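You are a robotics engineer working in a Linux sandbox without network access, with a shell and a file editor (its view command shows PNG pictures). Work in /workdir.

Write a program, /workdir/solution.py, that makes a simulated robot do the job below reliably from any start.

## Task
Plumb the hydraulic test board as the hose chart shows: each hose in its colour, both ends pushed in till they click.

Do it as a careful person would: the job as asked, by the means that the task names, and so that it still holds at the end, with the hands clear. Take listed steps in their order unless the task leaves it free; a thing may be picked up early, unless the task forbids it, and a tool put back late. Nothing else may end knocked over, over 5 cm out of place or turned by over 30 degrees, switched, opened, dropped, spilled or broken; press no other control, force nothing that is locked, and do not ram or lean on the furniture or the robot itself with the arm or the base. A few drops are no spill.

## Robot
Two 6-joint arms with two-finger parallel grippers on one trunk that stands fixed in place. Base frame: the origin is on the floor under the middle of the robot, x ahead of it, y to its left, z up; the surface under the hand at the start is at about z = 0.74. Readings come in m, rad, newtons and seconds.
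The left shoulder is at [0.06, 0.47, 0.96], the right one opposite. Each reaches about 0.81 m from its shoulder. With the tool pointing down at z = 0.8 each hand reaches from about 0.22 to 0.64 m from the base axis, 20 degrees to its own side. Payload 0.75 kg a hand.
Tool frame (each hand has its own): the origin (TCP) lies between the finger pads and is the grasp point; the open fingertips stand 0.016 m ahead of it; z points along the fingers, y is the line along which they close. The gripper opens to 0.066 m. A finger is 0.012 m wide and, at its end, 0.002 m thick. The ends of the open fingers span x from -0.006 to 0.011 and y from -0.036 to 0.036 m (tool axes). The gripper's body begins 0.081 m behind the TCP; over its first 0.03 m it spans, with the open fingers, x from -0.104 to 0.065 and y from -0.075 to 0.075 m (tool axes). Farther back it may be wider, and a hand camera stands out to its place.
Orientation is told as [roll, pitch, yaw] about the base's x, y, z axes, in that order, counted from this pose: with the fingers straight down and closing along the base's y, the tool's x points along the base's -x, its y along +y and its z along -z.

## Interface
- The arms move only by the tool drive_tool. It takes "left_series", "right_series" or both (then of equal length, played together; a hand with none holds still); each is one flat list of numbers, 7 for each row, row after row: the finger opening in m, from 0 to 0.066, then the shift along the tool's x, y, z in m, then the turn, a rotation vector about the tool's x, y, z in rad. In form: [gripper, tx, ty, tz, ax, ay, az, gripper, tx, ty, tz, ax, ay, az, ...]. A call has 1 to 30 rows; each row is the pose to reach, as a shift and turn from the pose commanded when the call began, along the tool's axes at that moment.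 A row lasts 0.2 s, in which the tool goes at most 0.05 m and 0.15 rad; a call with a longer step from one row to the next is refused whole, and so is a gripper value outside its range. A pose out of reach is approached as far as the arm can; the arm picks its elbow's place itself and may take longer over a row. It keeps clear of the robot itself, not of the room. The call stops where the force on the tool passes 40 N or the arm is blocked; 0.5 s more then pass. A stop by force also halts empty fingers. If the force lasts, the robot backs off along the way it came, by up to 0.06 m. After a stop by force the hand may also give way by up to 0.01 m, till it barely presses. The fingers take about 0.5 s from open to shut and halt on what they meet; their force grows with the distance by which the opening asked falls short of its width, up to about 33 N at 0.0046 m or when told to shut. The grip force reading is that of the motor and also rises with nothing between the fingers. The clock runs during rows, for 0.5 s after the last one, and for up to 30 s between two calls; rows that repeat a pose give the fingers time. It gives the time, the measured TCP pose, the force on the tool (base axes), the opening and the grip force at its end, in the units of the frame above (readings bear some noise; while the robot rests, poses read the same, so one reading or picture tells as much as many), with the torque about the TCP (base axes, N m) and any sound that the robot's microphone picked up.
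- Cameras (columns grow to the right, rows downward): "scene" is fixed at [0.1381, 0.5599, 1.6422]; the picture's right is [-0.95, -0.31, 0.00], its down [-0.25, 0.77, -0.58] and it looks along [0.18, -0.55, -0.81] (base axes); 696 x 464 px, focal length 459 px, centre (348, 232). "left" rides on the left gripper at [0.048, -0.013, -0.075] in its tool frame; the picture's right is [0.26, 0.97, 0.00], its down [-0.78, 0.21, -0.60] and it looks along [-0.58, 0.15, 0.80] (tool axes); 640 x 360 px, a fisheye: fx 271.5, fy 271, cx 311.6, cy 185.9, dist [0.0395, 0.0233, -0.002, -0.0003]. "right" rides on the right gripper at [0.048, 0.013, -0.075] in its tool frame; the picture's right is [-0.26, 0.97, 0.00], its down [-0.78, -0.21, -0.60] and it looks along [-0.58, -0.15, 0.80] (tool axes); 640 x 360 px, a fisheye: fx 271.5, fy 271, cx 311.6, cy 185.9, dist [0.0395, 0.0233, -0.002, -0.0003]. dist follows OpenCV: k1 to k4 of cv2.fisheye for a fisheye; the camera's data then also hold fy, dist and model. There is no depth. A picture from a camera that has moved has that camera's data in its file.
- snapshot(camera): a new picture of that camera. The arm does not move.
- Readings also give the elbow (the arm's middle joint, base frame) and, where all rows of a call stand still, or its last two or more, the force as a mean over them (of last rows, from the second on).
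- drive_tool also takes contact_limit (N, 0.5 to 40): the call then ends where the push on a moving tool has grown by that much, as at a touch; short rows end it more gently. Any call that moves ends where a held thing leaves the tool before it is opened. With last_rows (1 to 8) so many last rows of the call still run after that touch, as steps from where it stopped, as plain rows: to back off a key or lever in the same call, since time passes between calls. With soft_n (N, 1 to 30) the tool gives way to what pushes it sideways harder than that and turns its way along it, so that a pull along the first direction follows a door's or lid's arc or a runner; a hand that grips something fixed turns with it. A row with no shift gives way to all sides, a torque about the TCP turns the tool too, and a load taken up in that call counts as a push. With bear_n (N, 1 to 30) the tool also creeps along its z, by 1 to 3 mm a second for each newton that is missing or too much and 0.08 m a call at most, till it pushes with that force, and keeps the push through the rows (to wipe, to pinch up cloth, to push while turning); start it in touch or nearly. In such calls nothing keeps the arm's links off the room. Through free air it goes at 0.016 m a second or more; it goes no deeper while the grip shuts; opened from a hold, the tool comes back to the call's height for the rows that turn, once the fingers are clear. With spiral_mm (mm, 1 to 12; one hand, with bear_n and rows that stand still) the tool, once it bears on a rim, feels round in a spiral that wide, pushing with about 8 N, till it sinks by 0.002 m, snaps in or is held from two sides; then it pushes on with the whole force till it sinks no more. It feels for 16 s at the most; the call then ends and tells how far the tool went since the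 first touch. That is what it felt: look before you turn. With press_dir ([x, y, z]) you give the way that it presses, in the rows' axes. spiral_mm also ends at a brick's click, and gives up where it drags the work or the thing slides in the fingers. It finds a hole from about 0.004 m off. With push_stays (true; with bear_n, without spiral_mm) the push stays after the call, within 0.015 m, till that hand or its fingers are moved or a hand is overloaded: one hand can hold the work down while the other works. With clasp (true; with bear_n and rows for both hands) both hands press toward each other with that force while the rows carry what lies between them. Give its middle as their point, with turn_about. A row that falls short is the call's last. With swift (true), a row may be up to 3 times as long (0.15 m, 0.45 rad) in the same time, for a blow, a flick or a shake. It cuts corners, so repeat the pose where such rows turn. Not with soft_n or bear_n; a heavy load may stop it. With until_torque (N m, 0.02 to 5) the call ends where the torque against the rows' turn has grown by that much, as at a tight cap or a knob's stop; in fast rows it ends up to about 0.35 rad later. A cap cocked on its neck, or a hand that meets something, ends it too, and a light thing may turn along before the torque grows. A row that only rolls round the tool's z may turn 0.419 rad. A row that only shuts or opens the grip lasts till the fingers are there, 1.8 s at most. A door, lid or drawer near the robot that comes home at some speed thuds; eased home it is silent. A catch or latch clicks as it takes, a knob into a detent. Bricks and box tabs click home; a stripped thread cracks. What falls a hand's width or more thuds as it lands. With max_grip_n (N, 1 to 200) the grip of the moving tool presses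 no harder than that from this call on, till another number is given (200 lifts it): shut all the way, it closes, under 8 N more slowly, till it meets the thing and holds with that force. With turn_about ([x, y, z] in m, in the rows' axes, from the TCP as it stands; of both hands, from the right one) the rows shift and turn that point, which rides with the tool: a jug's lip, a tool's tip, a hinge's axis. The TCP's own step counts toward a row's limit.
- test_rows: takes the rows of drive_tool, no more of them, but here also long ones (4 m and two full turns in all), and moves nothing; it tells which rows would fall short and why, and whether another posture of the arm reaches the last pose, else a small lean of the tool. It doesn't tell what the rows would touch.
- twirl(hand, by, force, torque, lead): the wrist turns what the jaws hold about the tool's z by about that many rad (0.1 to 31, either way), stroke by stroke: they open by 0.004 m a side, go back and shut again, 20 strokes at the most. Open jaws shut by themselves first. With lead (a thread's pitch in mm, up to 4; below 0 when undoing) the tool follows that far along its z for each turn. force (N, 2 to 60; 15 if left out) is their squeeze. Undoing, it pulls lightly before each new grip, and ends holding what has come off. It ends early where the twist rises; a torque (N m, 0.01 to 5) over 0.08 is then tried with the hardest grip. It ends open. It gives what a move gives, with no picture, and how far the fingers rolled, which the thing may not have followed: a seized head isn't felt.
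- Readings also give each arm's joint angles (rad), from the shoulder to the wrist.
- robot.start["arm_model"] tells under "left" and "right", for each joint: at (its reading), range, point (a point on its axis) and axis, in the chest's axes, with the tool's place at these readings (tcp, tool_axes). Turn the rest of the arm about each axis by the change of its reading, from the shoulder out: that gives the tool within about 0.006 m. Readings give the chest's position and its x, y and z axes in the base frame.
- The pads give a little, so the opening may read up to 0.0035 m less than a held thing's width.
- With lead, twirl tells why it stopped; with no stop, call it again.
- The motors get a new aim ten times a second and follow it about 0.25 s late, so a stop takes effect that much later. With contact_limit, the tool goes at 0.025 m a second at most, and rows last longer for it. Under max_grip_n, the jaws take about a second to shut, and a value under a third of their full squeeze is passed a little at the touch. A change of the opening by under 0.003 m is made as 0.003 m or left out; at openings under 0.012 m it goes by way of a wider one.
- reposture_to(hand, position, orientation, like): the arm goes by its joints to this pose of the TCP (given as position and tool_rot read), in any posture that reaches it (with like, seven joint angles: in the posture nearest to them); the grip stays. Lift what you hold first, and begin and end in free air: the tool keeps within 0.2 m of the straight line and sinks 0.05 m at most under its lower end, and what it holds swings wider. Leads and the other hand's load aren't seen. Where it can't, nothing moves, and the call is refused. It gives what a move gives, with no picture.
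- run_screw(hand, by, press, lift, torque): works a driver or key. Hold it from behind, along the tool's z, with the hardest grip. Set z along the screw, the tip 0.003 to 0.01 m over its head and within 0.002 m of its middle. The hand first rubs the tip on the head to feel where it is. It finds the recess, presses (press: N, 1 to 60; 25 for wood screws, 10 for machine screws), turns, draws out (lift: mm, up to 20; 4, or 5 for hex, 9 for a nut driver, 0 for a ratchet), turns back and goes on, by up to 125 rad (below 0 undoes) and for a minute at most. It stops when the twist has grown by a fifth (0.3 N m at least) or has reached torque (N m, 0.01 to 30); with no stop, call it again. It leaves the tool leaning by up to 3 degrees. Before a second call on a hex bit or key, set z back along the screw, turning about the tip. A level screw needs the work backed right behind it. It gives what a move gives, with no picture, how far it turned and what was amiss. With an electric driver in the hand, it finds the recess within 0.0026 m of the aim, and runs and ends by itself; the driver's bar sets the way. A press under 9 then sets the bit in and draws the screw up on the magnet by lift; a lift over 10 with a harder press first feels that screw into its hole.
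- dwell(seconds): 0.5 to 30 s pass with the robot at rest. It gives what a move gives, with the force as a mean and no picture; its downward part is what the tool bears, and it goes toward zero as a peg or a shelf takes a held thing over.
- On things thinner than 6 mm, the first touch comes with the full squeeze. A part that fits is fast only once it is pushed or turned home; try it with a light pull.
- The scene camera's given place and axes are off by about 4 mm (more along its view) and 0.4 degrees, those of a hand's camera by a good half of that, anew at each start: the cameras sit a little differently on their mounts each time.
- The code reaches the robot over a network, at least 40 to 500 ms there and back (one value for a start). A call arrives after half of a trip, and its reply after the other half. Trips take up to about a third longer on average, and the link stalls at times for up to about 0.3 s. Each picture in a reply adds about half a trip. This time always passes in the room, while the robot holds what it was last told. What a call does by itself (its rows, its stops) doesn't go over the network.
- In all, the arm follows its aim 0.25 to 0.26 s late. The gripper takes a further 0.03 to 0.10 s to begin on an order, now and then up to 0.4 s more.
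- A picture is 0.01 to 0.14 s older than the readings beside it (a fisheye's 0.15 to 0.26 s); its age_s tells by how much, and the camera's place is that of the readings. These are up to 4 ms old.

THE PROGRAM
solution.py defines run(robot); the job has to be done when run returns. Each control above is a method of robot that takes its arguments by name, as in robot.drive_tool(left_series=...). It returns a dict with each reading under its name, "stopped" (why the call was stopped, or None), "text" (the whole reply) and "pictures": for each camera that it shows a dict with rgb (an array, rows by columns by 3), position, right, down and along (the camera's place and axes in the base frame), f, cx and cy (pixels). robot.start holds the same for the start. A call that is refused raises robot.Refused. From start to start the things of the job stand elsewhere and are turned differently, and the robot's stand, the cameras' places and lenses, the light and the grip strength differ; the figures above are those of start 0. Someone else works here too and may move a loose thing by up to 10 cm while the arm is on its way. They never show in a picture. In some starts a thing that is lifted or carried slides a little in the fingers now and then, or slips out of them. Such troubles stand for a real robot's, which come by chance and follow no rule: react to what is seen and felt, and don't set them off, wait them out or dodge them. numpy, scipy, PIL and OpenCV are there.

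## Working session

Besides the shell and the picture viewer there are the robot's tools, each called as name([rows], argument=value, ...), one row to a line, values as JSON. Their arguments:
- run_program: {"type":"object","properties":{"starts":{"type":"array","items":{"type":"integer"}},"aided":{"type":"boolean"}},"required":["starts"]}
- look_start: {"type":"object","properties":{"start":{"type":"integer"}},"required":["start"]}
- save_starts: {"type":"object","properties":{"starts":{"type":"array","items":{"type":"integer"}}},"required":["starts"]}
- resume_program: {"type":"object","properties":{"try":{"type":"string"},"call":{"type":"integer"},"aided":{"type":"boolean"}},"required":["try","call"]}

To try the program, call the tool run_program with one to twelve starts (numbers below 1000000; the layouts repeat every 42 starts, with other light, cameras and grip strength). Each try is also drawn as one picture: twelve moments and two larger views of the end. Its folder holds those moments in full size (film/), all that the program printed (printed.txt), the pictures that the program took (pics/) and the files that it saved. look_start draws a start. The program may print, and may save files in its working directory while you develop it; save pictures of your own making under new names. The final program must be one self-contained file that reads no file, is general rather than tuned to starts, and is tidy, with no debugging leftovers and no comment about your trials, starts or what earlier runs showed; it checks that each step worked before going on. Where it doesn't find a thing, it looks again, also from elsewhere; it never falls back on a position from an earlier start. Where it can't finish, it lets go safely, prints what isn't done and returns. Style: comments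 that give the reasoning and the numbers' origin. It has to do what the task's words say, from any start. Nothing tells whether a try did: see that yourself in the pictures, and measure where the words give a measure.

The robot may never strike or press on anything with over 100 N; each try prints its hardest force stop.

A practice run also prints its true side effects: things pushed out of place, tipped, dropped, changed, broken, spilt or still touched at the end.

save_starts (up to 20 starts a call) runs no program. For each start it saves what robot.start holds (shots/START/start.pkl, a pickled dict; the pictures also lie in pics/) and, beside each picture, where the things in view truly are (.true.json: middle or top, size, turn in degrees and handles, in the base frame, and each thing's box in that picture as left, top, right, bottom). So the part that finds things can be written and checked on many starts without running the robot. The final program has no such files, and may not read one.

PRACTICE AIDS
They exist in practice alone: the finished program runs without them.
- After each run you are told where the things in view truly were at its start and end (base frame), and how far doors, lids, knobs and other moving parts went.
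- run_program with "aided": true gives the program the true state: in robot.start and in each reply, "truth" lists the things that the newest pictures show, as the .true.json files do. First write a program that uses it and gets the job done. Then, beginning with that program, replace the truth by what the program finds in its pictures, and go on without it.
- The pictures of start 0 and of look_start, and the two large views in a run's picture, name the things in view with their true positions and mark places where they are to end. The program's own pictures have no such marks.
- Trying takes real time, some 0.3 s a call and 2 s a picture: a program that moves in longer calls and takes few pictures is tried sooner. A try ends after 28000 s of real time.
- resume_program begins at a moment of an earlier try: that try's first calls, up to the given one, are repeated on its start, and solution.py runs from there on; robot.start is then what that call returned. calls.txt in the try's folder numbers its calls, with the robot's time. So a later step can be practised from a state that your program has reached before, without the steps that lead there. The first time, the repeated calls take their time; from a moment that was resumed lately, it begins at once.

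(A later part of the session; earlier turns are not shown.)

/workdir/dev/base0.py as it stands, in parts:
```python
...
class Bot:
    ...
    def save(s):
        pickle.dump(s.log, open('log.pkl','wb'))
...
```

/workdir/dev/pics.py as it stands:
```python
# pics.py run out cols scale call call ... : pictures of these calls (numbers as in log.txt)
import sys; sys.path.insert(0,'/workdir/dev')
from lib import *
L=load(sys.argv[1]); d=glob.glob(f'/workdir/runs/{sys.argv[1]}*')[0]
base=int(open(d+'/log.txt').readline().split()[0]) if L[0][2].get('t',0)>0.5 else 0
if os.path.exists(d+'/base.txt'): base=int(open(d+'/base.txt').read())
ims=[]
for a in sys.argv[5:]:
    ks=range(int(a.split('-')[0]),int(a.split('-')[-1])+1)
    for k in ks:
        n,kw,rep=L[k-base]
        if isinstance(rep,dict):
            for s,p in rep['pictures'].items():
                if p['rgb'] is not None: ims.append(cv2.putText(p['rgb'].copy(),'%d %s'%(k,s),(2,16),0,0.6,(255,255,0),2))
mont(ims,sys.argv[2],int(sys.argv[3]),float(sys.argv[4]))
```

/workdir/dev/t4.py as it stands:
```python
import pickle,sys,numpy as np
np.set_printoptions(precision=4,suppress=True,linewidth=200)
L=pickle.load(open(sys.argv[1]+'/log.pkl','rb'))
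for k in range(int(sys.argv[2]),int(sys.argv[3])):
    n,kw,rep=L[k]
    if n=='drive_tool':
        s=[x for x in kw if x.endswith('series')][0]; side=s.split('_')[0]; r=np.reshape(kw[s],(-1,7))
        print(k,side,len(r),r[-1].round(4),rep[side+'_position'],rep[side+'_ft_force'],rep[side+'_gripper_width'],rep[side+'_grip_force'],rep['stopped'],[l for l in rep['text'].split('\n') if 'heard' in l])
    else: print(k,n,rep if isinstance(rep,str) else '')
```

```bash
cd /workdir; for d in $(ls -d runs/* | tail -3); do echo $d; grep -v "  ck$" $d/log.txt | cut -c1-230 ; done
```

```text
runs/030_start1
15 40s left [-0.  -0.2  0.3 -0.1 -1.8 -1.5 -0.1  1.9 -1.1 -0.1 -0.  -0. ] [ 0.3543 -0.0358  0.0002] [1.023 1.002 0.975]
28 77s right [-0.4  0.1 -0.4  1.1 -0.6  4.8  1.4  0.   2.   0.2 -0.1  0. ] [ 0.3538 -0.036  -0.0013] [0.984 0.992 1.025]
29 80s [0.17 0.13 0.27 0.17 0.15 0.23 0.3  0.27 0.15 0.23 0.25 0.22 0.27 0.18]
29 80s == plug green 3 anchor None
31 83s  near ends green ['mid [0.3896 0.2529 0.7463] az -174 dip 3 s 0.69']
35 90s   close look mid [0.3894 0.253  0.7446] az -175 dip -1 s 0.77 [true [-4.4 -0.   1.4] dip 0]
37 93s   above mid [0.3895 0.253  0.7445] az -175 dip -1 s 0.78 now 0.79 firm [24. 52.  0.  0.  0.] 0.0240 [-0.41  0.91  1.32 -0.31  1.52 -0.39]
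40 98s   picked mid [0.3895 0.253  0.7445] az -175 dip -1 s 0.79 [true [-4.5 -0.   1.5] dip 0] miss [-0.8 -0.5 -0.4] theta 52.7 back 24.9 n -0.3 y -0.6 w 0.0121
41 100s   landing [0.402 0.139 0.746]
42 103s   dangle mid [0.3068 0.1309 0.9689] az -175 dip 20 s 1.00 [-0.81  0.36  1.36 -0.24  1.61 -0.88]
42 103s   port 3 az -25 [-1.27  0.79  1.53  1.43  0.64 -1.99]
45 109s   hold: slide 0.0 swing 9 score 0.52 (raw 0.0 9) w 0.0121 [true [-5.6  0.6 -0.1] dip 89]
46 114s   dangle mid [0.5708 0.2647 0.9718] az 180 dip 65 s 1.00 [-0.49  0.31  1.52  0.41  0.77 -0.71]
50 123s   laid mid [0.3442 0.2641 0.7461] az 180 dip -0 s 1.00 [-0.48  0.69  1.7  -0.24  1.21 -0.35]
50 123s == plug green 3 anchor None
54 129s   close look mid [0.3498 0.2664 0.7493] az 159 dip 26 s 0.64 [true [-3.8  0.6  0.7] dip 27]
56 132s   above mid [0.3497 0.2666 0.7488] az 159 dip 25 s 0.66 now 0.75 firm [24. 52.  0.  0.  4.] 0.0240 [-0.58  0.55  1.88 -0.05  0.91 -0.17]
59 137s   picked mid [0.3498 0.2667 0.7486] az 159 dip 24 s 0.66 [true [-3.8  0.3  1.4] dip 27] miss [-0.1  0.1 -0.9] theta 52.9 back 24.2 n 2.9 y 0.6 w 0.0118
60 138s   landing [0.402 0.139 0.746]
61 141s   dangle mid [0.327  0.1691 0.9777] az 159 dip 45 s 1.00 [-0.88  0.1   1.69  0.07  1.23 -0.53]
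61 141s   port 3 az -25 [-1.27  0.79  1.52  1.44  0.64 -1.99]
64 146s   hold: slide 0.0 swing 0 score 0.57 (raw 0.0 3) w 0.0118 [true [-4.8  0.6 -0.1] dip 88]
64 146s   rings 5 [ 0.2 -0.   0.3]
65 148s   hover  tip 1.0 -1.5 4.0 [-1.   5.5  4. ]
66 150s   probe  tip 2.0 -0.2 -4.5 [-5.5 12.1 14.6]
67 151s HEARD snap
67 151s   push   tip 3.5 0.1 -10.2 [-2.7 11.2 27.1]
70 156s == plug green stick base anchor 3
72 162s  loose end? ['mid [0.3697 0.1579 0.7474] az 107 dip 8 s 0.69[true [-3.7  0.1  0.6] dip 17]', 'mid [0.3714 0.157  0.7587] az 107 dip 6 s 0.67[true [ -5.4   1.  -10.7] dip 17]', 'mid [0.3806 0.141  0.7748] az -64 dip 25 s 0.
76 170s   close look mid [0.3696 0.158  0.7468] az 109 dip 17 s 0.71 [true [-3.6  0.   1.2] dip 17]
78 176s   above mid [0.3697 0.1577 0.7471] az 108 dip 17 s 0.74 now 0.80 firm [24. 52.  0.  0.  4.] 0.0240 [-0.86  0.85  1.31  0.14  1.32  0.33]
83 183s STOPPED left joints allow a turn about the tool's z of: [2.618, -3.316] | stops so far: 1, the hardest at 40 N | stopped in row 1 (left hand): the force on the tool passed its limit at 40 N (the readings are 
84 185s   picked mid [0.3698 0.1575 0.7472] az 109 dip 17 s 0.73 [true [-3.8  0.5  0.8] dip 17] miss [ -3.1  -0.5 -10. ] theta 52.7 back 27.0 n -5.0 y -1.7 w 0.0118
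85 186s   port stick base az -95 [-0.76  0.99  1.09  2.   -0.75 -1.48]
88 194s   hold: slide -1.5 swing 15 score 0.54 (raw -1.5 15) w 0.0118 [true [-4.1  3.   1.1] dip 89]
92 207s   laid mid [0.3467 0.1549 0.7461] az 92 dip -0 s 1.00 [-0.95  0.79  1.42  0.22  1.27  0.49]
92 207s == plug green stick base anchor 3
96 217s   close look mid [0.3468 0.1535 0.7522] az 109 dip 39 s 0.60 [true [-3.8 -0.5 -0.2] dip 39]
98 224s   above mid [0.347  0.1534 0.7524] az 109 dip 39 s 0.66 now 0.73 firm [24. 52.  0.  0.  4.] 0.0240 [-0.84  0.59  1.76 -0.01  0.78  0.41]
103 232s   picked mid [0.347  0.1534 0.7525] az 109 dip 39 s 0.69 [true [-4.  -0.4 -0.5] dip 39] miss [-2.7  2.4 -2.1] theta 51.7 back 21.3 n 3.6 y 1.5 w 0.0121
104 234s   port stick base az -95 [-0.78  1.02  1.04  2.05 -0.75 -1.54]
107 241s   hold: slide 0.0 swing 6 score 0.44 (raw 0.0 6) w 0.0121 [true [-4.   0.1 -0.1] dip 89]
107 241s   rings 3 [ 0.3 -0.  -0.1]
108 243s   hover  tip 0.3 1.2 3.5 [ 2.5 -2.3  3.3]
109 244s   probe  tip 2.5 1.7 -0.5 [-7.8  8.6 13.1]
113 249s   hold: slide -1.0 swing 0 score 0.50 (raw 0.0 9) w 0.0105 [true [-3.5  1.1  0.7] dip 86]
113 249s   rings 3 [ 0.3 -0.1  0.3]
114 250s   hover  tip 3.4 3.0 5.4 [-11.5  12.2   5.9]
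115 252s   probe  tip 4.8 2.7 -0.7 [-13.9  17.2  16.9]
119 256s   hold: slide -0.5 swing 0 score 0.52 (raw 0.5 9) w 0.0105 [true [-3.9  0.8 -0.2] dip 82]
119 256s   rings 3 [ 0.3 -0.1  0.2]
120 258s   hover  tip -2.4 -0.3 0.4 [-5.   5.5  3.7]
121 260s   probe  tip -1.0 1.2 0.4 [-12.1  12.1  14.2]
125 264s   hold: slide -0.5 swing 0 score 0.53 (raw 0.5 12) w 0.0105 [true [-3.7  1.2 -0.3] dip 83]
125 264s   rings 3 [ 0.2 -0.2  0.3]
126 266s   hover  tip 1.9 5.5 8.3 [-12.3  12.5   5.5]
127 268s   probe  tip 3.6 7.5 -0.2 [-8.1  8.1 14.2]
131 272s   hold: slide 1.0 swing 12 score 0.52 (raw 1.0 12) w 0.0105 [true [-3.8  1.1 -0.3] dip 82]
135 284s   laid mid [0.3467 0.1549 0.7461] az 92 dip -0 s 1.00 [-0.94  0.77  1.47  0.21  1.2   0.5 ]
135 284s == plug green stick base anchor 3
139 294s   close look mid [0.3498 0.1592 0.7489] az 97 dip 25 s 0.64 [true [-3.8 -0.2  1.1] dip 24]
141 301s   above mid [0.3499 0.1591 0.749 ] az 96 dip 25 s 0.65 now 0.70 firm [24. 52.  0.  0.  4.] 0.0240 [-0.89  0.71  1.56  0.14  1.07  0.49]
144 306s   picked mid [0.3501 0.1591 0.7491] az 96 dip 23 s 0.65 [true [-4.1 -0.1  0.9] dip 24] miss [-0.8  1.6 -0.6] theta 53.9 back 25.7 n 4.1 y 0.3 w 0.0105
145 307s   port stick base az -95 [-0.77  1.02  1.06  1.98 -0.75 -1.48]
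148 315s   hold: slide 2.0 swing 15 score 0.48 (raw 2.0 15) w 0.0105 [true [-3.9  1.2 -0.4] dip 89]
152 327s   laid mid [0.3467 0.1549 0.7461] az 92 dip -0 s 1.00 [-0.95  0.8   1.43  0.21  1.24  0.49]
152 327s LIMIT
152 327s real 670 cpu 8
runs/030_start2
15 39s left [-1.1 -0.  -0.1  2.4 -1.6 -4.2  1.7  2.3 -1.2 -0.  -0.1 -0. ] [ 0.3035 -0.0355 -0.005 ] [0.962 0.998 1.042]
28 76s right [-0.6 -0.   0.2  0.6 -0.1 -1.1 -1.6  1.1  3.  -0.2 -0.1 -0. ] [ 0.3018 -0.0366 -0.0073] [0.937 1.003 1.069]
29 78s [0.17 0.06 0.19 0.18 0.27 0.15 0.2  0.17 0.13 0.14 0.15 0.3  0.27 0.17]
29 78s == plug green 4 anchor None
31 81s  near ends green ['mid [ 0.2583 -0.2449  0.7459] az 179 dip -0 s 0.73']
35 88s   close look mid [ 0.2579 -0.2444  0.7447] az 179 dip -0 s 0.67 [true [ 70.1 508.4   1.3] dip 0]
37 93s   above mid [ 0.2579 -0.2443  0.7446] az 179 dip -0 s 0.71 now 0.76 firm [24. 52.  0.  0.  0.] 0.0240 [0.59 0.66 1.87 0.39 1.2  0.36]
40 98s   picked mid [ 0.258  -0.2443  0.7446] az 179 dip -1 s 0.71 [true [ 70.  508.3   1.4] dip 0] miss [-0.8  0.3  0.8] theta 52.7 back 24.1 n 1.1 y 0.7 w 0.0122
41 99s   landing [ 0.321 -0.293  0.746]
42 102s   dangle mid [ 0.2094 -0.2862  0.9621] az 179 dip 1 s 1.00 [0.56 0.01 2.   0.34 1.69 0.52]
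42 102s   port 4 az 80 [ 0.78  0.46  2.3  -0.89 -0.63  0.37]
46 112s   hold: slide 0.0 swing 0 score 0.52 (raw 0.0 6) w 0.0122 [true [ 26.2 358.6 -72.9] dip 0]
46 112s   rings 4 [-0.6  0.4  0.3]
47 114s   hover  tip -1.4 -1.6 1.5 [-3.5 -5.1  5.9]
48 115s   probe  tip -0.3 -1.1 -4.1 [-5.2 -4.8 11.9]
49 117s HEARD snap
49 117s   push   tip -0.3 -1.1 -9.6 [-3.8 -1.5 21.3]
52 121s == plug green stick rod anchor 4
55 131s  loose end? ['mid [ 0.394  -0.2369  0.7473] az -101 dip 18 s 0.69[true [-66.  500.9  -1.3] dip 0]', 'mid [ 0.4151 -0.041   0.7539] az -60 dip 4 s 0.48[true [-87.1 305.   -7.9] dip 0]', 'mid [ 0.4026 -0.0941  0.7952] az 17 
61 148s   close look mid [ 0.3938 -0.237   0.7485] az -100 dip 22 s 0.70 [true [-65.8 501.   -2.5] dip 0]
63 154s   above mid [ 0.3936 -0.237   0.7483] az -100 dip 21 s 0.68 now 0.64 firm [24. 52.  0.  0.  4.] 0.0240 [ 0.71  0.68  1.63 -0.21  1.06 -0.56]
66 158s   picked mid [ 0.3931 -0.2369  0.7474] az -100 dip 20 s 0.69 [true [-65.1 500.9  -1.4] dip 0] miss [-1.7 -0.1 -1.6] theta 53.4 back 24.5 n 2.0 y 1.8 w 0.0119
67 159s   port stick rod az 85 [ 0.52  0.71  1.71 -1.65 -0.72  0.96]
70 167s   hold: slide -0.5 swing 3 score 0.45 (raw -0.5 3) w 0.0119 [true [-128.5  345.8  -72.4] dip 0]
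70 167s   rings 2 [-0.8  0.1 -0.3]
71 169s   hover  tip -0.1 0.6 3.8 [-2.5 -0.7  4.5]
72 170s   probe  tip -0.0 -1.5 -2.7 [-10.2  -7.9  15.9]
73 172s HEARD snap
73 172s   push   tip 0.5 -1.3 -9.8 [-7.4 -5.1 28.7]
76 176s == plug white 5 anchor None
79 184s  near ends white ['mid [ 0.2351 -0.3124  0.746 ] az 178 dip -0 s 0.73', 'mid [ 0.3532 -0.3143  0.7456] az -9 dip -0 s 0.46', 'mid [ 0.4569 -0.3168  0.7457] az -50 dip -2 s 0.42']
83 191s   close look mid [ 0.2351 -0.312   0.7443] az 178 dip 1 s 0.69 
85 194s   above mid [ 0.2351 -0.312   0.7443] az 178 dip 1 s 0.73 now 0.77 firm [24. 52.  0.  0.  0.] 0.0240 [0.46 0.56 2.11 0.33 1.08 0.25]
90 202s   picked mid [ 0.2352 -0.312   0.7443] az 178 dip 1 s 0.70  miss [3.2 2.5 0.9] theta 52.9 back 27.8 n 1.0 y -2.9 w 0.0122
91 204s   landing [ 0.293 -0.331  0.746]
92 207s   dangle mid [ 0.1806 -0.3311  0.9626] az 178 dip 0 s 1.00 [ 0.49 -0.11  2.15  0.31  1.68  0.46]
92 207s   port 5 az 130 [ 0.54  0.63  1.86 -2.11 -1.16  0.71]
96 220s   hold: slide 0.5 swing 0 score 0.45 (raw 0.5 6) w 0.0122 
96 220s   rings 1 [-0.7 -0.4  0.1]
97 222s   hover  tip 1.0 0.6 5.2 [1.9 0.5 4.2]
98 224s   probe  tip 1.2 -1.1 -4.6 [-5.2 -5.9 16. ]
99 226s HEARD snap
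99 226s   push   tip 1.1 -1.5 -10.7 [-4.  -7.9 29.1]
102 230s == plug white bucket base anchor 5
105 241s  loose end? ['mid [ 0.3071 -0.1545  0.7895] az 106 dip -19 s 0.43', 'mid [ 0.3125 -0.1438  0.7841] az 124 dip -9 s 0.40', 'mid [ 0.2899 -0.1907  0.7954] az 42 dip 6 s 0.38', 'mid [ 0.3056 -0.2012  0.8015] az 45 dip 40 s 0
107 245s  loose end? ['mid [ 0.3634 -0.251   0.7502] az -73 dip 10 s 0.72', 'mid [ 0.3588 -0.2526  0.7639] az -77 dip 3 s 0.66', 'mid [ 0.3517 -0.2514  0.7852] az -50 dip 52 s 0.51', 'mid [ 0.3918 -0.1723  0.7948] az 142 dip 41 s 
113 263s   close look mid [ 0.3645 -0.2501  0.7484] az -72 dip 12 s 0.67 
115 269s   above mid [ 0.3642 -0.2502  0.7479] az -73 dip 12 s 0.71 now 0.79 firm [24. 52.  0.  0.  4.] 0.0240 [ 0.86  0.63  1.81 -0.46  1.   -0.71]
120 276s   picked mid [ 0.364  -0.2504  0.7472] az -73 dip 11 s 0.67  miss [-2.3 -2.8 -0.3] theta 52.5 back 23.1 n 3.5 y -2.4 w 0.0122
121 278s   port bucket base az 65 [ 0.55  0.46  2.29 -0.85 -0.62  0.37]
124 284s   hold: slide 0.0 swing 0 score 0.56 (raw 0.5 6) w 0.0122 
124 284s   rings 3 [-0.1  0.2  0.3]
125 286s   hover  tip 0.2 -1.5 4.6 [2.1 1.3 5.1]
126 287s   probe  tip 1.0 -0.9 -4.3 [-5.9 -3.4 12.8]
127 289s HEARD snap
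127 289s   push   tip 0.9 -0.8 -9.8 [-5.2 -6.2 28. ]
131 298s END 4 ['4', '5', 'bucket base', 'stick rod']
131 298s real 547 cpu 8
runs/030_start3
15 39s left [-0.1 -0.5  0.4 -1.4 -3.2 -1.3 -0.2  1.2 -3.1 -0.  -0.2 -0. ] [ 0.3545 -0.0385 -0.0148] [0.973 0.994 1.036]
28 76s right [-1.1 -0.3  0.5  1.2 -0.5  0.1 -0.3  0.1 -3.8  0.3 -0.  -0. ] [ 0.355  -0.0384 -0.0128] [0.962 1.    1.044]
29 79s [0.21 0.1  0.17 0.15 0.31 0.33 0.19 0.3  0.13 0.23 0.18 0.18 0.17 0.13]
29 79s == plug green 3 anchor None
31 81s  near ends green ['mid [0.3078 0.2438 0.7459] az -178 dip -0 s 0.74']
35 88s   close look mid [0.3078 0.2444 0.7455] az -177 dip -0 s 0.77 [true [-8.8  1.6  0.5] dip 0]
37 92s   above mid [0.3078 0.2444 0.7454] az -177 dip -0 s 0.78 now 0.78 firm [24. 52.  0.  0.  0.] 0.0240 [-0.52  0.74  1.69 -0.35  1.31 -0.37]
40 96s   picked mid [0.3078 0.2444 0.7454] az -177 dip -0 s 0.79 [true [-8.8  1.6  0.6] dip 0] miss [-1.1 -0.4 -0.3] theta 51.9 back 25.4 n -0.2 y -0.2 w 0.0122
41 98s   landing [0.406 0.136 0.746]
42 101s   dangle mid [0.3071 0.1329 0.9688] az -177 dip 20 s 1.00 [-0.81  0.38  1.33 -0.24  1.64 -0.85]
42 101s   port 3 az -25 [-1.27  0.79  1.52  1.39  0.63 -1.95]
45 107s   hold: slide -0.5 swing 0 score 0.52 (raw -0.5 9) w 0.0122 [true [-6.1  3.  -0.2] dip 88]
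45 107s   rings 5 [0.5 0.4 0. ]
46 109s   hover  tip -0.8 0.9 2.4 [-3.7  7.5  5.5]
47 110s   probe  tip 0.8 -0.0 -3.8 [-3.   6.5 11.6]
48 112s HEARD snap
48 112s   push   tip 1.4 -0.1 -9.3 [-1.7  8.  26.8]
51 116s == plug green stick base anchor 3
53 121s  loose end? ['mid [0.4078 0.1507 0.7499] az 86 dip 20 s 0.62[true [-6.8  3.3  1.1] dip 31]', 'mid [0.4079 0.1491 0.7654] az 85 dip 33 s 0.59[true [ -6.9   4.9 -14.4] dip 31]', 'mid [0.408  0.1469 0.7854] az 85 dip 51 s 0.5
57 129s   close look mid [0.408  0.1509 0.7513] az 85 dip 33 s 0.60 [true [-7.   3.1 -0.3] dip 31]
60 137s   above mid [0.4081 0.1506 0.752 ] az 85 dip 31 s 0.66 now 0.77 firm [24. 52.  0.  0.  4.] 0.0240 [-0.78  0.74  1.46  0.08  1.    0.82]
63 142s   picked mid [0.408  0.1505 0.7523] az 86 dip 31 s 0.68 [true [-7.   3.5 -1.3] dip 31] miss [ 0.  -0.3 -1.4] theta 52.4 back 23.3 n 2.7 y 0.3 w 0.0122
64 143s   port stick base az -95 [-0.78  1.03  1.03  2.03 -0.75 -1.54]
67 150s   hold: slide 0.5 swing 0 score 0.40 (raw 2.0 15) w 0.0122 [true [-4.   3.2 -2. ] dip 89]
67 150s   rings 3 [ 0.4 -0.2  0.3]
68 152s   hover  tip 0.5 0.3 4.3 [-11.7  12.    5.9]
69 154s   probe  tip 2.1 1.6 1.1 [-13.9  14.5  17.2]
73 158s   hold: slide 2.5 swing 18 score 0.41 (raw 2.5 18) w 0.0120 [true [-4.4  4.4 -0.9] dip 86]
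78 171s   laid mid [0.3794 0.1512 0.7461] az 83 dip -0 s 1.00 [-0.91  0.82  1.37  0.25  1.21  0.66]
78 171s == plug green stick base anchor 3
82 180s   close look mid [0.3837 0.1539 0.7531] az 100 dip 26 s 0.68 [true [-7.7  2.1 -0.1] dip 24]
84 188s   above mid [0.3838 0.1537 0.7532] az 100 dip 26 s 0.70 now 0.75 firm [24. 52.  0.  0.  4.] 0.0240 [-0.83  0.76  1.43  0.12  1.13  0.5 ]
89 195s   picked mid [0.3838 0.1536 0.7534] az 100 dip 25 s 0.72 [true [-7.8  2.4 -0.4] dip 24] miss [-0.3  2.4 -1.4] theta 53.1 back 21.8 n 4.2 y 1.2 w 0.0122
90 196s   port stick base az -95 [-0.78  1.03  1.03  2.01 -0.75 -1.51]
93 204s   hold: slide 0.0 swing 6 score 0.47 (raw 0.0 6) w 0.0122 [true [-4.4  4.1  0. ] dip 90]
93 204s   rings 3 [ 1.2 -0.7  0.6]
94 206s   hover  tip -0.0 0.0 2.1 [ 1.9 -1.7  2.7]
95 208s   probe  tip 0.1 -0.0 -0.8 [-11.9  14.1  17.9]
99 212s   hold: slide 2.0 swing 15 score 0.47 (raw 2.0 15) w 0.0122 [true [-4.2  3.6 -0.5] dip 88]
103 223s   laid mid [0.3794 0.1512 0.7461] az 83 dip -0 s 1.00 [-0.89  0.78  1.43  0.22  1.13  0.69]
103 223s == plug green stick base anchor 3
107 233s   close look mid [0.381  0.1493 0.7529] az 104 dip 27 s 0.65 [true [-7.   2.7  0.1] dip 27]
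109 240s   above mid [0.3812 0.1492 0.7533] az 104 dip 26 s 0.69 now 0.77 firm [24. 52.  0.  0.  4.] 0.0240 [-0.83  0.76  1.43  0.1   1.12  0.44]
112 244s   picked mid [0.3813 0.1492 0.7535] az 104 dip 25 s 0.71 [true [-7.3  2.8 -0.5] dip 27] miss [-0.6 -1.2  0.1] theta 52.7 back 22.4 n 3.5 y -0.6 w 0.0118
113 246s   port stick base az -95 [-0.78  1.03  1.03  2.02 -0.75 -1.53]
116 253s   hold: slide -0.5 swing 3 score 0.38 (raw -0.5 3) w 0.0118 [true [-4.3  3.3  0.3] dip 88]
116 253s   rings 3 [ 0.6 -0.1  0.2]
117 255s   hover  tip 0.6 2.8 5.5 [ 2.8 -2.2  3.7]
118 257s   probe  tip 2.3 3.7 1.1 [-7.1  9.2 16.2]
122 260s   hold: slide 0.0 swing 0 score 0.43 (raw -0.5 -3) w 0.0113 [true [-3.7  3.3 -1.1] dip 87]
122 260s   rings 3 [ 0.3 -0.   0.3]
123 262s   hover  tip 2.2 0.7 2.8 [-11.   11.3   5.8]
124 264s   probe  tip 3.6 3.0 -0.2 [-7.1  9.5 14.3]
128 268s   hold: slide -1.0 swing 0 score 0.47 (raw -1.5 -3) w 0.0105 [true [-4.   3.3  0.1] dip 89]
128 268s   rings 3 [ 0.5 -0.1  0.3]
129 270s   hover  tip -2.3 0.1 4.9 [-6.4  6.3  5.7]
130 271s   probe  tip 0.3 -0.4 -2.9 [-3.   4.3 11.7]
131 273s HEARD snap
131 273s   push   tip 0.8 0.1 -8.5 [-14.5  14.8  31.6]
134 277s == plug yellow 2 anchor None
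137 284s  near ends yellow ['mid [0.3196 0.2063 0.7469] az 172 dip 0 s 0.69', 'mid [0.4879 0.2063 0.7462] az 4 dip 0 s 0.31']
141 291s   close look mid [0.3195 0.2069 0.7457] az 172 dip -0 s 0.74 [true [-8.5  2.1  0.3] dip 0]
143 294s   above mid [0.3195 0.2068 0.7458] az 172 dip -1 s 0.77 now 0.78 firm [24. 52.  0.  0.  0.] 0.0240 [-0.62  0.85  1.46 -0.29  1.45 -0.35]
146 299s   picked mid [0.3196 0.2067 0.7458] az 172 dip -1 s 0.77 [true [-8.6  2.3  0.2] dip 0] miss [-1.4  1.2 -0.3] theta 52.6 back 25.7 n -0.1 y 1.1 w 0.0122
147 300s   landing [0.393 0.177 0.746]
148 303s   dangle mid [0.2952 0.1928 0.9688] az 172 dip 20 s 1.00 [-0.76  0.24  1.55 -0.17  1.6  -0.6 ]
148 303s   port 2 az -20 [-1.27  0.73  1.65  1.46  0.69 -2.1 ]
151 309s   hold: slide -0.5 swing 6 score 0.48 (raw -0.5 6) w 0.0122 [true [-6.6  3.   0.5] dip 89]
151 309s   rings 4 [ 0.3  0.3 -0. ]
152 311s   hover  tip 0.5 -1.0 3.4 [ 0.5 -1.5  4.1]
153 313s   probe  tip 1.9 -1.0 0.3 [-3.8 12.2 15.4]
157 317s   hold: slide 0.0 swing 0 score 0.50 (raw 0.0 6) w 0.0122 [true [-5.6  3.4 -0.5] dip 85]
157 317s   rings 4 [ 0.4  0.4 -0. ]
158 318s   hover  tip 2.0 -1.5 4.5 [-3.5  9.6  5. ]
159 320s   probe  tip 4.6 -1.2 0.8 [-6.4 10.4 16.7]
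163 324s   hold: slide 0.0 swing 6 score 0.49 (raw 0.0 6) w 0.0122 [true [-6.7  3.   0. ] dip 89]
163 324s   rings 4 [ 0.3  0.9 -0.1]
164 326s   hover  tip -3.6 -0.5 4.8 [ 2.1 -1.9  3.5]
165 327s   probe  tip -2.0 -1.2 -1.8 [-5.6 12.8 16.4]
166 329s   push   tip -1.4 -1.0 -2.6 [-5.9 13.1 26.7]
167 331s   rock   tip -0.2 -1.2 -3.5 [-6.5 13.7 23.6]
171 335s   hold: slide -0.5 swing 6 score 0.47 (raw -0.5 6) w 0.0122 [true [-5.6  2.9  0.7] dip 83]
171 335s   rings 2 [0.  0.5 0.2]
172 337s   hover  tip 4.0 1.3 15.3 [ 0.8 -2.4  4.1]
173 339s   probe  tip 5.7 0.9 0.1 [-3.5 11.2 12.5]
177 342s   hold: slide 0.0 swing 0 score 0.49 (raw 0.0 3) w 0.0122 [true [-4.7  2.5 -0.3] dip 77]
177 342s   rings 2 [-0.   0.5  0. ]
178 345s   hover  tip 3.7 -6.5 15.6 [-2.7 10.2  6.6]
179 346s   probe  tip 5.8 -6.1 0.4 [-2.5 10.   9.3]
183 350s   hold: slide -0.5 swing 6 score 0.52 (raw -0.5 6) w 0.0122 [true [-5.   3.2 -0. ] dip 77]
183 350s   rings 2 [0.1 0.5 0.3]
184 352s   hover  tip 11.1 -6.0 24.5 [-3.2  9.2  5.7]
185 354s   probe  tip 12.6 -5.3 19.0 [-2.4  8.5  7.8]
189 360s   hold: slide 0.5 swing 0 score 0.53 (raw 0.5 -12) w 0.0122 [true [-4.1  2.3 -0.8] dip 70]
189 360s   rings 0 [0. 0. 0.]
190 363s   hover  tip 3.9 -10.3 56.4 [-1.9  9.9  5.4]
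191 364s   probe  tip 4.8 -10.0 30.0 [-1.3 10.1  9.1]
195 374s   dangle mid [0.5522 0.2516 1.0555] az -169 dip 68 s 1.00 [-0.56  0.22  1.81  0.99  0.51 -1.29]
199 384s   laid mid [0.3289 0.262  0.7461] az 179 dip -0 s 1.00 [-0.57  0.52  1.96 -0.16  0.87 -0.44]
199 384s LIMIT
199 384s real 835 cpu 9
```

```bash
cd /workdir; python3 dev/pics.py 030_start1 v/a.png 2 1 39 45 72 78 82 88; python3 dev/pics.py 030_start3 v/b.png 2 1 67 73 151 177; python3 - <<'EOF'
from PIL import Image
a=Image.open('/workdir/v/a.png');b=Image.open('/workdir/v/b.png');c=Image.new('RGB',(1280,a.height+b.height));c.paste(a,(0,0));c.paste(b,(0,a.height));c.save('/workdir/v/a.png')
EOF
python3 dev/t4.py runs/030_start1 79 86
```

```text
79 left 8 [ 0.024  -0.009  -0.0002  0.0235  0.0008  0.008   0.0028] [0.374, 0.1514, 0.7692] [-8.6, 11.7, 20.0] 0.0242 1.1 None []
80 left 1 [ 0.024   0.0059 -0.0001 -0.0235 -0.001  -0.0193 -0.0049] [0.372, 0.1518, 0.7695] [9.2, -10.5, -7.9] 0.0239 0.0 None []
81 left 6 [ 0.024  -0.0066 -0.002   0.0275  0.0009  0.0193  0.0049] [0.3734, 0.1514, 0.769] [-5.5, 6.9, 25.4] 0.0245 2.0 None []
82 snapshot 
83 left 2 [0. 0. 0. 0. 0. 0. 0.] [0.3722, 0.151, 0.7674] [-2.3, 2.3, 0.6] 0.0121 33.1 stopped in row 1 (left hand): the force on the tool passed its limit at 40 N (the readings are from after the stop); the commanded pose is now the measured one []
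84 left 2 [0. 0. 0. 0. 0. 0. 0.] [0.373, 0.1518, 0.7671] [-2.6, 3.8, 0.8] 0.0118 33.4 None []
85 left 3 [ 0.      0.01    0.0027 -0.0473 -0.015  -0.0446 -0.0082] [0.3759, 0.1485, 0.8038] [0.8, -0.5, -7.6] 0.0118 32.7 None []
```

View /workdir/v/a.png

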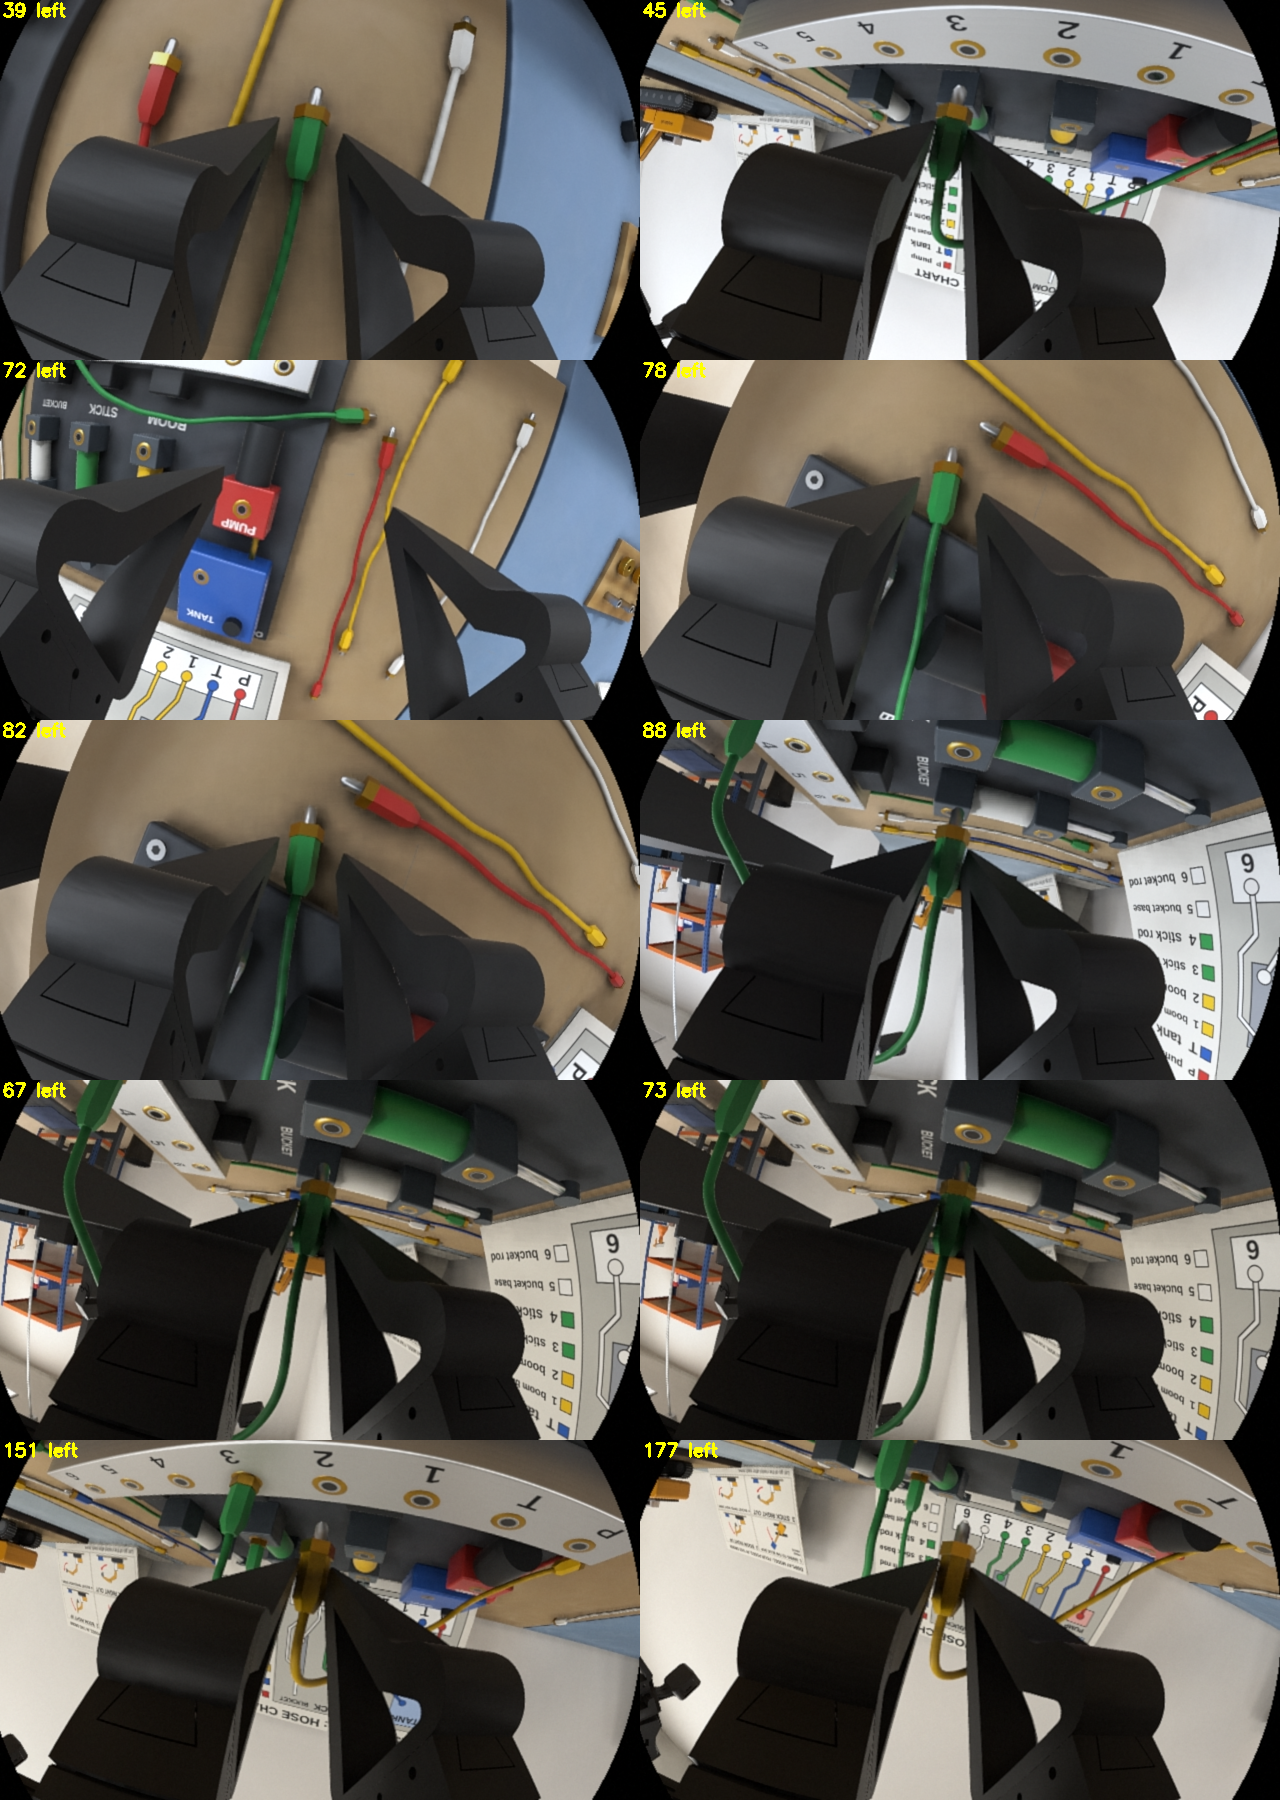

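```bash
cd /workdir; wc -l src/* dev/*.py; cat src/10_geometry.py src/20_board.py
```

```text
   134 src/10_geometry.py
    44 src/20_board.py
   206 src/30_view.py
   161 src/40_plugs.py
   193 src/50_arm.py
    55 src/55_calibration.py
   142 src/60_room.py
   463 src/70_hand.py
   203 src/80_job.py
    25 dev/ba0.py
    64 dev/base0.py
    23 dev/c1.py
    37 dev/c2.py
    13 dev/e1.py
    13 dev/e2.py
    18 dev/e3.py
    41 dev/e4.py
    35 dev/e5.py
    43 dev/fit0.py
    31 dev/fit1.py
    41 dev/geo.py
    25 dev/go.py
    66 dev/harness.py
    37 dev/kin0.py
    49 dev/lib.py
    16 dev/mont.py
     0 dev/none.py
    15 dev/pics.py
    69 dev/ring0.py
    24 dev/t.py
    26 dev/t2.py
    28 dev/t3.py
     9 dev/t4.py
    22 dev/t5.py
    34 dev/x.py
    31 dev/x1.py
    30 dev/x2.py
    12 dev/x3.py
    22 dev/x3_spiral.py
    61 dev/x4.py
     7 dev/x5.py
     9 dev/x6.py
    16 dev/x7.py
    15 dev/x8.py
    66 dev/xc.py
    25 dev/xd.py
  2699 total
import copy
import itertools

import cv2
import numpy as np
from scipy.spatial.transform import Rotation
from scipy.special import erf

UP = np.array([0.0, 0.0, 1.0])
DOWN = -UP
DEG = np.pi / 180


def unit(v):
    v = np.asarray(v, float)
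    return v / (np.linalg.norm(v, axis=-1, keepdims=True) + 1e-12)


def norm(v):
    return np.linalg.norm(v, axis=-1)


def dot(a, b):
    return np.sum(a * b, axis=-1)


def turn(vector):
    """Rotation matrix of a rotation vector."""
    return cv2.Rodrigues(np.asarray(vector, float))[0]


def turn_vector(matrix):
    return Rotation.from_matrix(matrix).as_rotvec()


def about(axis, angle):
    """Rotation matrices about x (0), y (1) or z (2), for one angle or an array of them."""
    angle = np.asarray(angle, float)
    m = np.zeros(angle.shape + (3, 3))
    i, j = (axis + 1) % 3, (axis + 2) % 3
    m[..., axis, axis] = 1
    m[..., i, i] = m[..., j, j] = np.cos(angle)
    m[..., j, i] = np.sin(angle)
    m[..., i, j] = -m[..., j, i]
    return m


def heading(angle):
    angle = np.asarray(angle, float)
    return np.stack([np.cos(angle), np.sin(angle), 0 * angle], -1)


def azimuth(v):
    return np.arctan2(v[..., 1], v[..., 0])


def leaning(direction, lean):
    """Tool axes that point `lean` off the vertical toward azimuth `direction`, camera side low."""
    return about(2, direction) @ about(1, -lean) @ TOOL_DOWN


def robust_fit(residuals, x, rounds=4, scale=1.5):
    """Gauss-Newton with Cauchy weights; residuals come in units of their own scatter."""
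    x = np.array(x, float)
    for _ in range(rounds):
        r = residuals(x)
        jac = np.stack([(residuals(x + 1e-6 * e) - r) / 1e-6 for e in np.eye(len(x))], 1)
        step = np.linalg.lstsq(jac, -r, rcond=None)[0] if np.median(np.abs(r)) > 3 * scale else 0 * x
        for _ in range(4):
            w = 1 / (1 + ((r + jac @ step) / scale) ** 2)
            step = -np.linalg.solve(jac.T @ (jac * w[:, None]) + 1e-6 * np.eye(len(x)), jac.T @ (w * r))
        x += step
    return x


# ------------------------------------------------------------------ arm kinematics
# Link sizes and joint ranges are those of robot.start["arm_model"].  The wrist's three axes
# meet in a point, so the inverse is in closed form.  Joints here: yaw, shoulder, elbow,
# forearm roll, wrist pitch, tool roll, counted in the right arm's sense for both arms.

TOOL_DOWN = np.diag([-1.0, 1.0, -1.0])
TOOL_IN_WRIST = np.array([[0.0, 0, 1], [0, 1, 0], [-1, 0, 0]])
UPPER_ARM, UPPER_ARM_KINK = np.hypot(0.06, 0.3), np.arctan2(0.06, 0.3)
FOREARM, HAND = 0.3, 0.1997
JOINT_MIN = np.array([-3.054, -1.815, 0.035, -3.054, -1.833, -3.054])
JOINT_MAX = np.array([3.054, 1.222, 3.107, 3.054, 2.199, 3.054])


def spare_range(q):
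    """How far each joint is from its limits.  The elbow is straight at UPPER_ARM_KINK, and the
    arm is hard to steer near there."""
    return np.minimum(q - JOINT_MIN - [0, 0, UPPER_ARM_KINK + 0.15, 0, 0, 0], JOINT_MAX - q)


def chain(shoulder, q):
    """Elbow, wrist, TCP and tool axes for joint angles q (..., 6)."""
    q = np.asarray(q, float)
    yaw = about(2, q[..., 0])
    elbow = shoulder + UPPER_ARM * (yaw @ about(1, q[..., 1] + UPPER_ARM_KINK))[..., 2]
    fore = yaw @ about(1, q[..., 1] + q[..., 2] - np.pi / 2)
    wrist = elbow + FOREARM * fore[..., 0]
    axes = fore @ about(0, q[..., 3]) @ about(1, q[..., 4]) @ about(0, q[..., 5]) @ TOOL_IN_WRIST
    return elbow, wrist, wrist + HAND * axes[..., 2], axes


def inverse(shoulder, position, axes):
    """Both wrist postures (..., 2, 6) for a tool pose, elbow up; NaN where it is out of reach."""
    w = position - HAND * axes[..., 2] - shoulder
    out, far = np.hypot(w[..., 0], w[..., 1]), norm(w)
    with np.errstate(invalid="ignore"):
        upper = np.arctan2(out, w[..., 2]) - np.arccos(
            (UPPER_ARM ** 2 + far ** 2 - FOREARM ** 2) / (2 * UPPER_ARM * far))
    fore = np.arctan2(out - UPPER_ARM * np.sin(upper), w[..., 2] - UPPER_ARM * np.cos(upper))
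    yaw, lift = azimuth(w), upper - UPPER_ARM_KINK
    m = np.swapaxes(about(2, yaw) @ about(1, fore - np.pi / 2), -1, -2) @ axes @ TOOL_IN_WRIST.T
    pitch = np.arccos(np.clip(m[..., 0, 0], -1, 1))
    return np.stack([np.stack([yaw, lift, fore - lift, np.arctan2(s * m[..., 1, 0], -s * m[..., 2, 0]),
                               s * pitch, np.arctan2(s * m[..., 0, 1], s * m[..., 0, 2])], -1)
                     for s in (1, -1)], -2)


def nearest_posture(shoulder, position, axes, like):
    """The posture for one pose that continues from `like` (angles may run past +-pi)."""
    both = like + (inverse(shoulder, position, axes) - like + np.pi) % (2 * np.pi) - np.pi
    return both[np.argmin(np.nan_to_num(np.abs(both - like).sum(-1), nan=99))]


def jacobian(shoulder, q):
    """TCP velocity (rows 0-2) and spin (rows 3-5) for unit speed of each joint."""
    elbow, wrist, tcp, axes = chain(shoulder, q)
    yaw = about(2, q[0])
    rolled = yaw @ about(1, q[1] + q[2] - np.pi / 2) @ about(0, q[3])
    hinges = np.array([UP, yaw[:, 1], yaw[:, 1], rolled[:, 0], rolled[:, 1], axes[:, 2]])
    return np.r_[np.cross(hinges, tcp - np.array([shoulder, shoulder, elbow, wrist, wrist, wrist])).T, hinges.T]


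# ------------------------------------------------------------------ the job
# Board frame: origin under the middle of the manifold's row of ports, x away from the robot,
# y along the row, z as in the base frame.  The sizes are the board's own, measured from
# calibrated hand-camera pictures; where the board stands is found anew in each run.

TABLE_Z, PLATE_Z, PORT_Z = 0.74, 0.748, 0.78
PORTS = {name: (0.0, 0.038 * (3.5 - i)) for i, name in enumerate("PT123456")}
PORTS.update({"pump": (0.110, 0.130), "tank": (0.180, 0.105),
              "boom base": (0.085, 0.035), "boom rod": (0.155, 0.035),
              "stick base": (0.085, -0.045), "stick rod": (0.155, -0.045),
              "bucket base": (0.085, -0.125), "bucket rod": (0.155, -0.125)})
PORT_NAMES = list(PORTS)
PORT_POINTS = np.array([(*xy, PORT_Z) for xy in PORTS.values()])
RING_INNER, RING_OUTER = 0.0045, 0.0075     # the brass ring round each port

# The hose chart, from left to right.
CHART = [("red", "P", "pump"), ("blue", "T", "tank"),
         ("yellow", "1", "boom base"), ("yellow", "2", "boom rod"),
         ("green", "3", "stick base"), ("green", "4", "stick rod"),
         ("white", "5", "bucket base"), ("white", "6", "bucket rod")]

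# A plug, by distance back from its tip: steel nipple, brass hexagon collar, coloured
# hexagon body, taper.  The hexagons' radii are to their corners.
NIPPLE_END, COLLAR_END, BODY_END, PLUG_LENGTH = 0.009, 0.014, 0.0305, 0.036
NIPPLE_R, COLLAR_R, BODY_R, HOSE_R = 0.0025, 0.007, 0.0063, 0.002
HOSE_LENGTH = 0.257                         # between the two plugs


class Board:
    def __init__(self):
        self.place = np.array([0.34, 0.0, 0.0])     # x, y, yaw; a first guess of where to look

    def to_base(self, points, place=None):
        x, y, yaw = self.place if place is None else place
        return np.asarray(points, float) @ about(2, yaw).T + [x, y, 0]

    def from_base(self, points):
        x, y, yaw = self.place
        return (np.asarray(points, float) - [x, y, 0]) @ about(2, yaw)

    def port(self, name):
        return self.to_base((*PORTS[name], PORT_Z))
```

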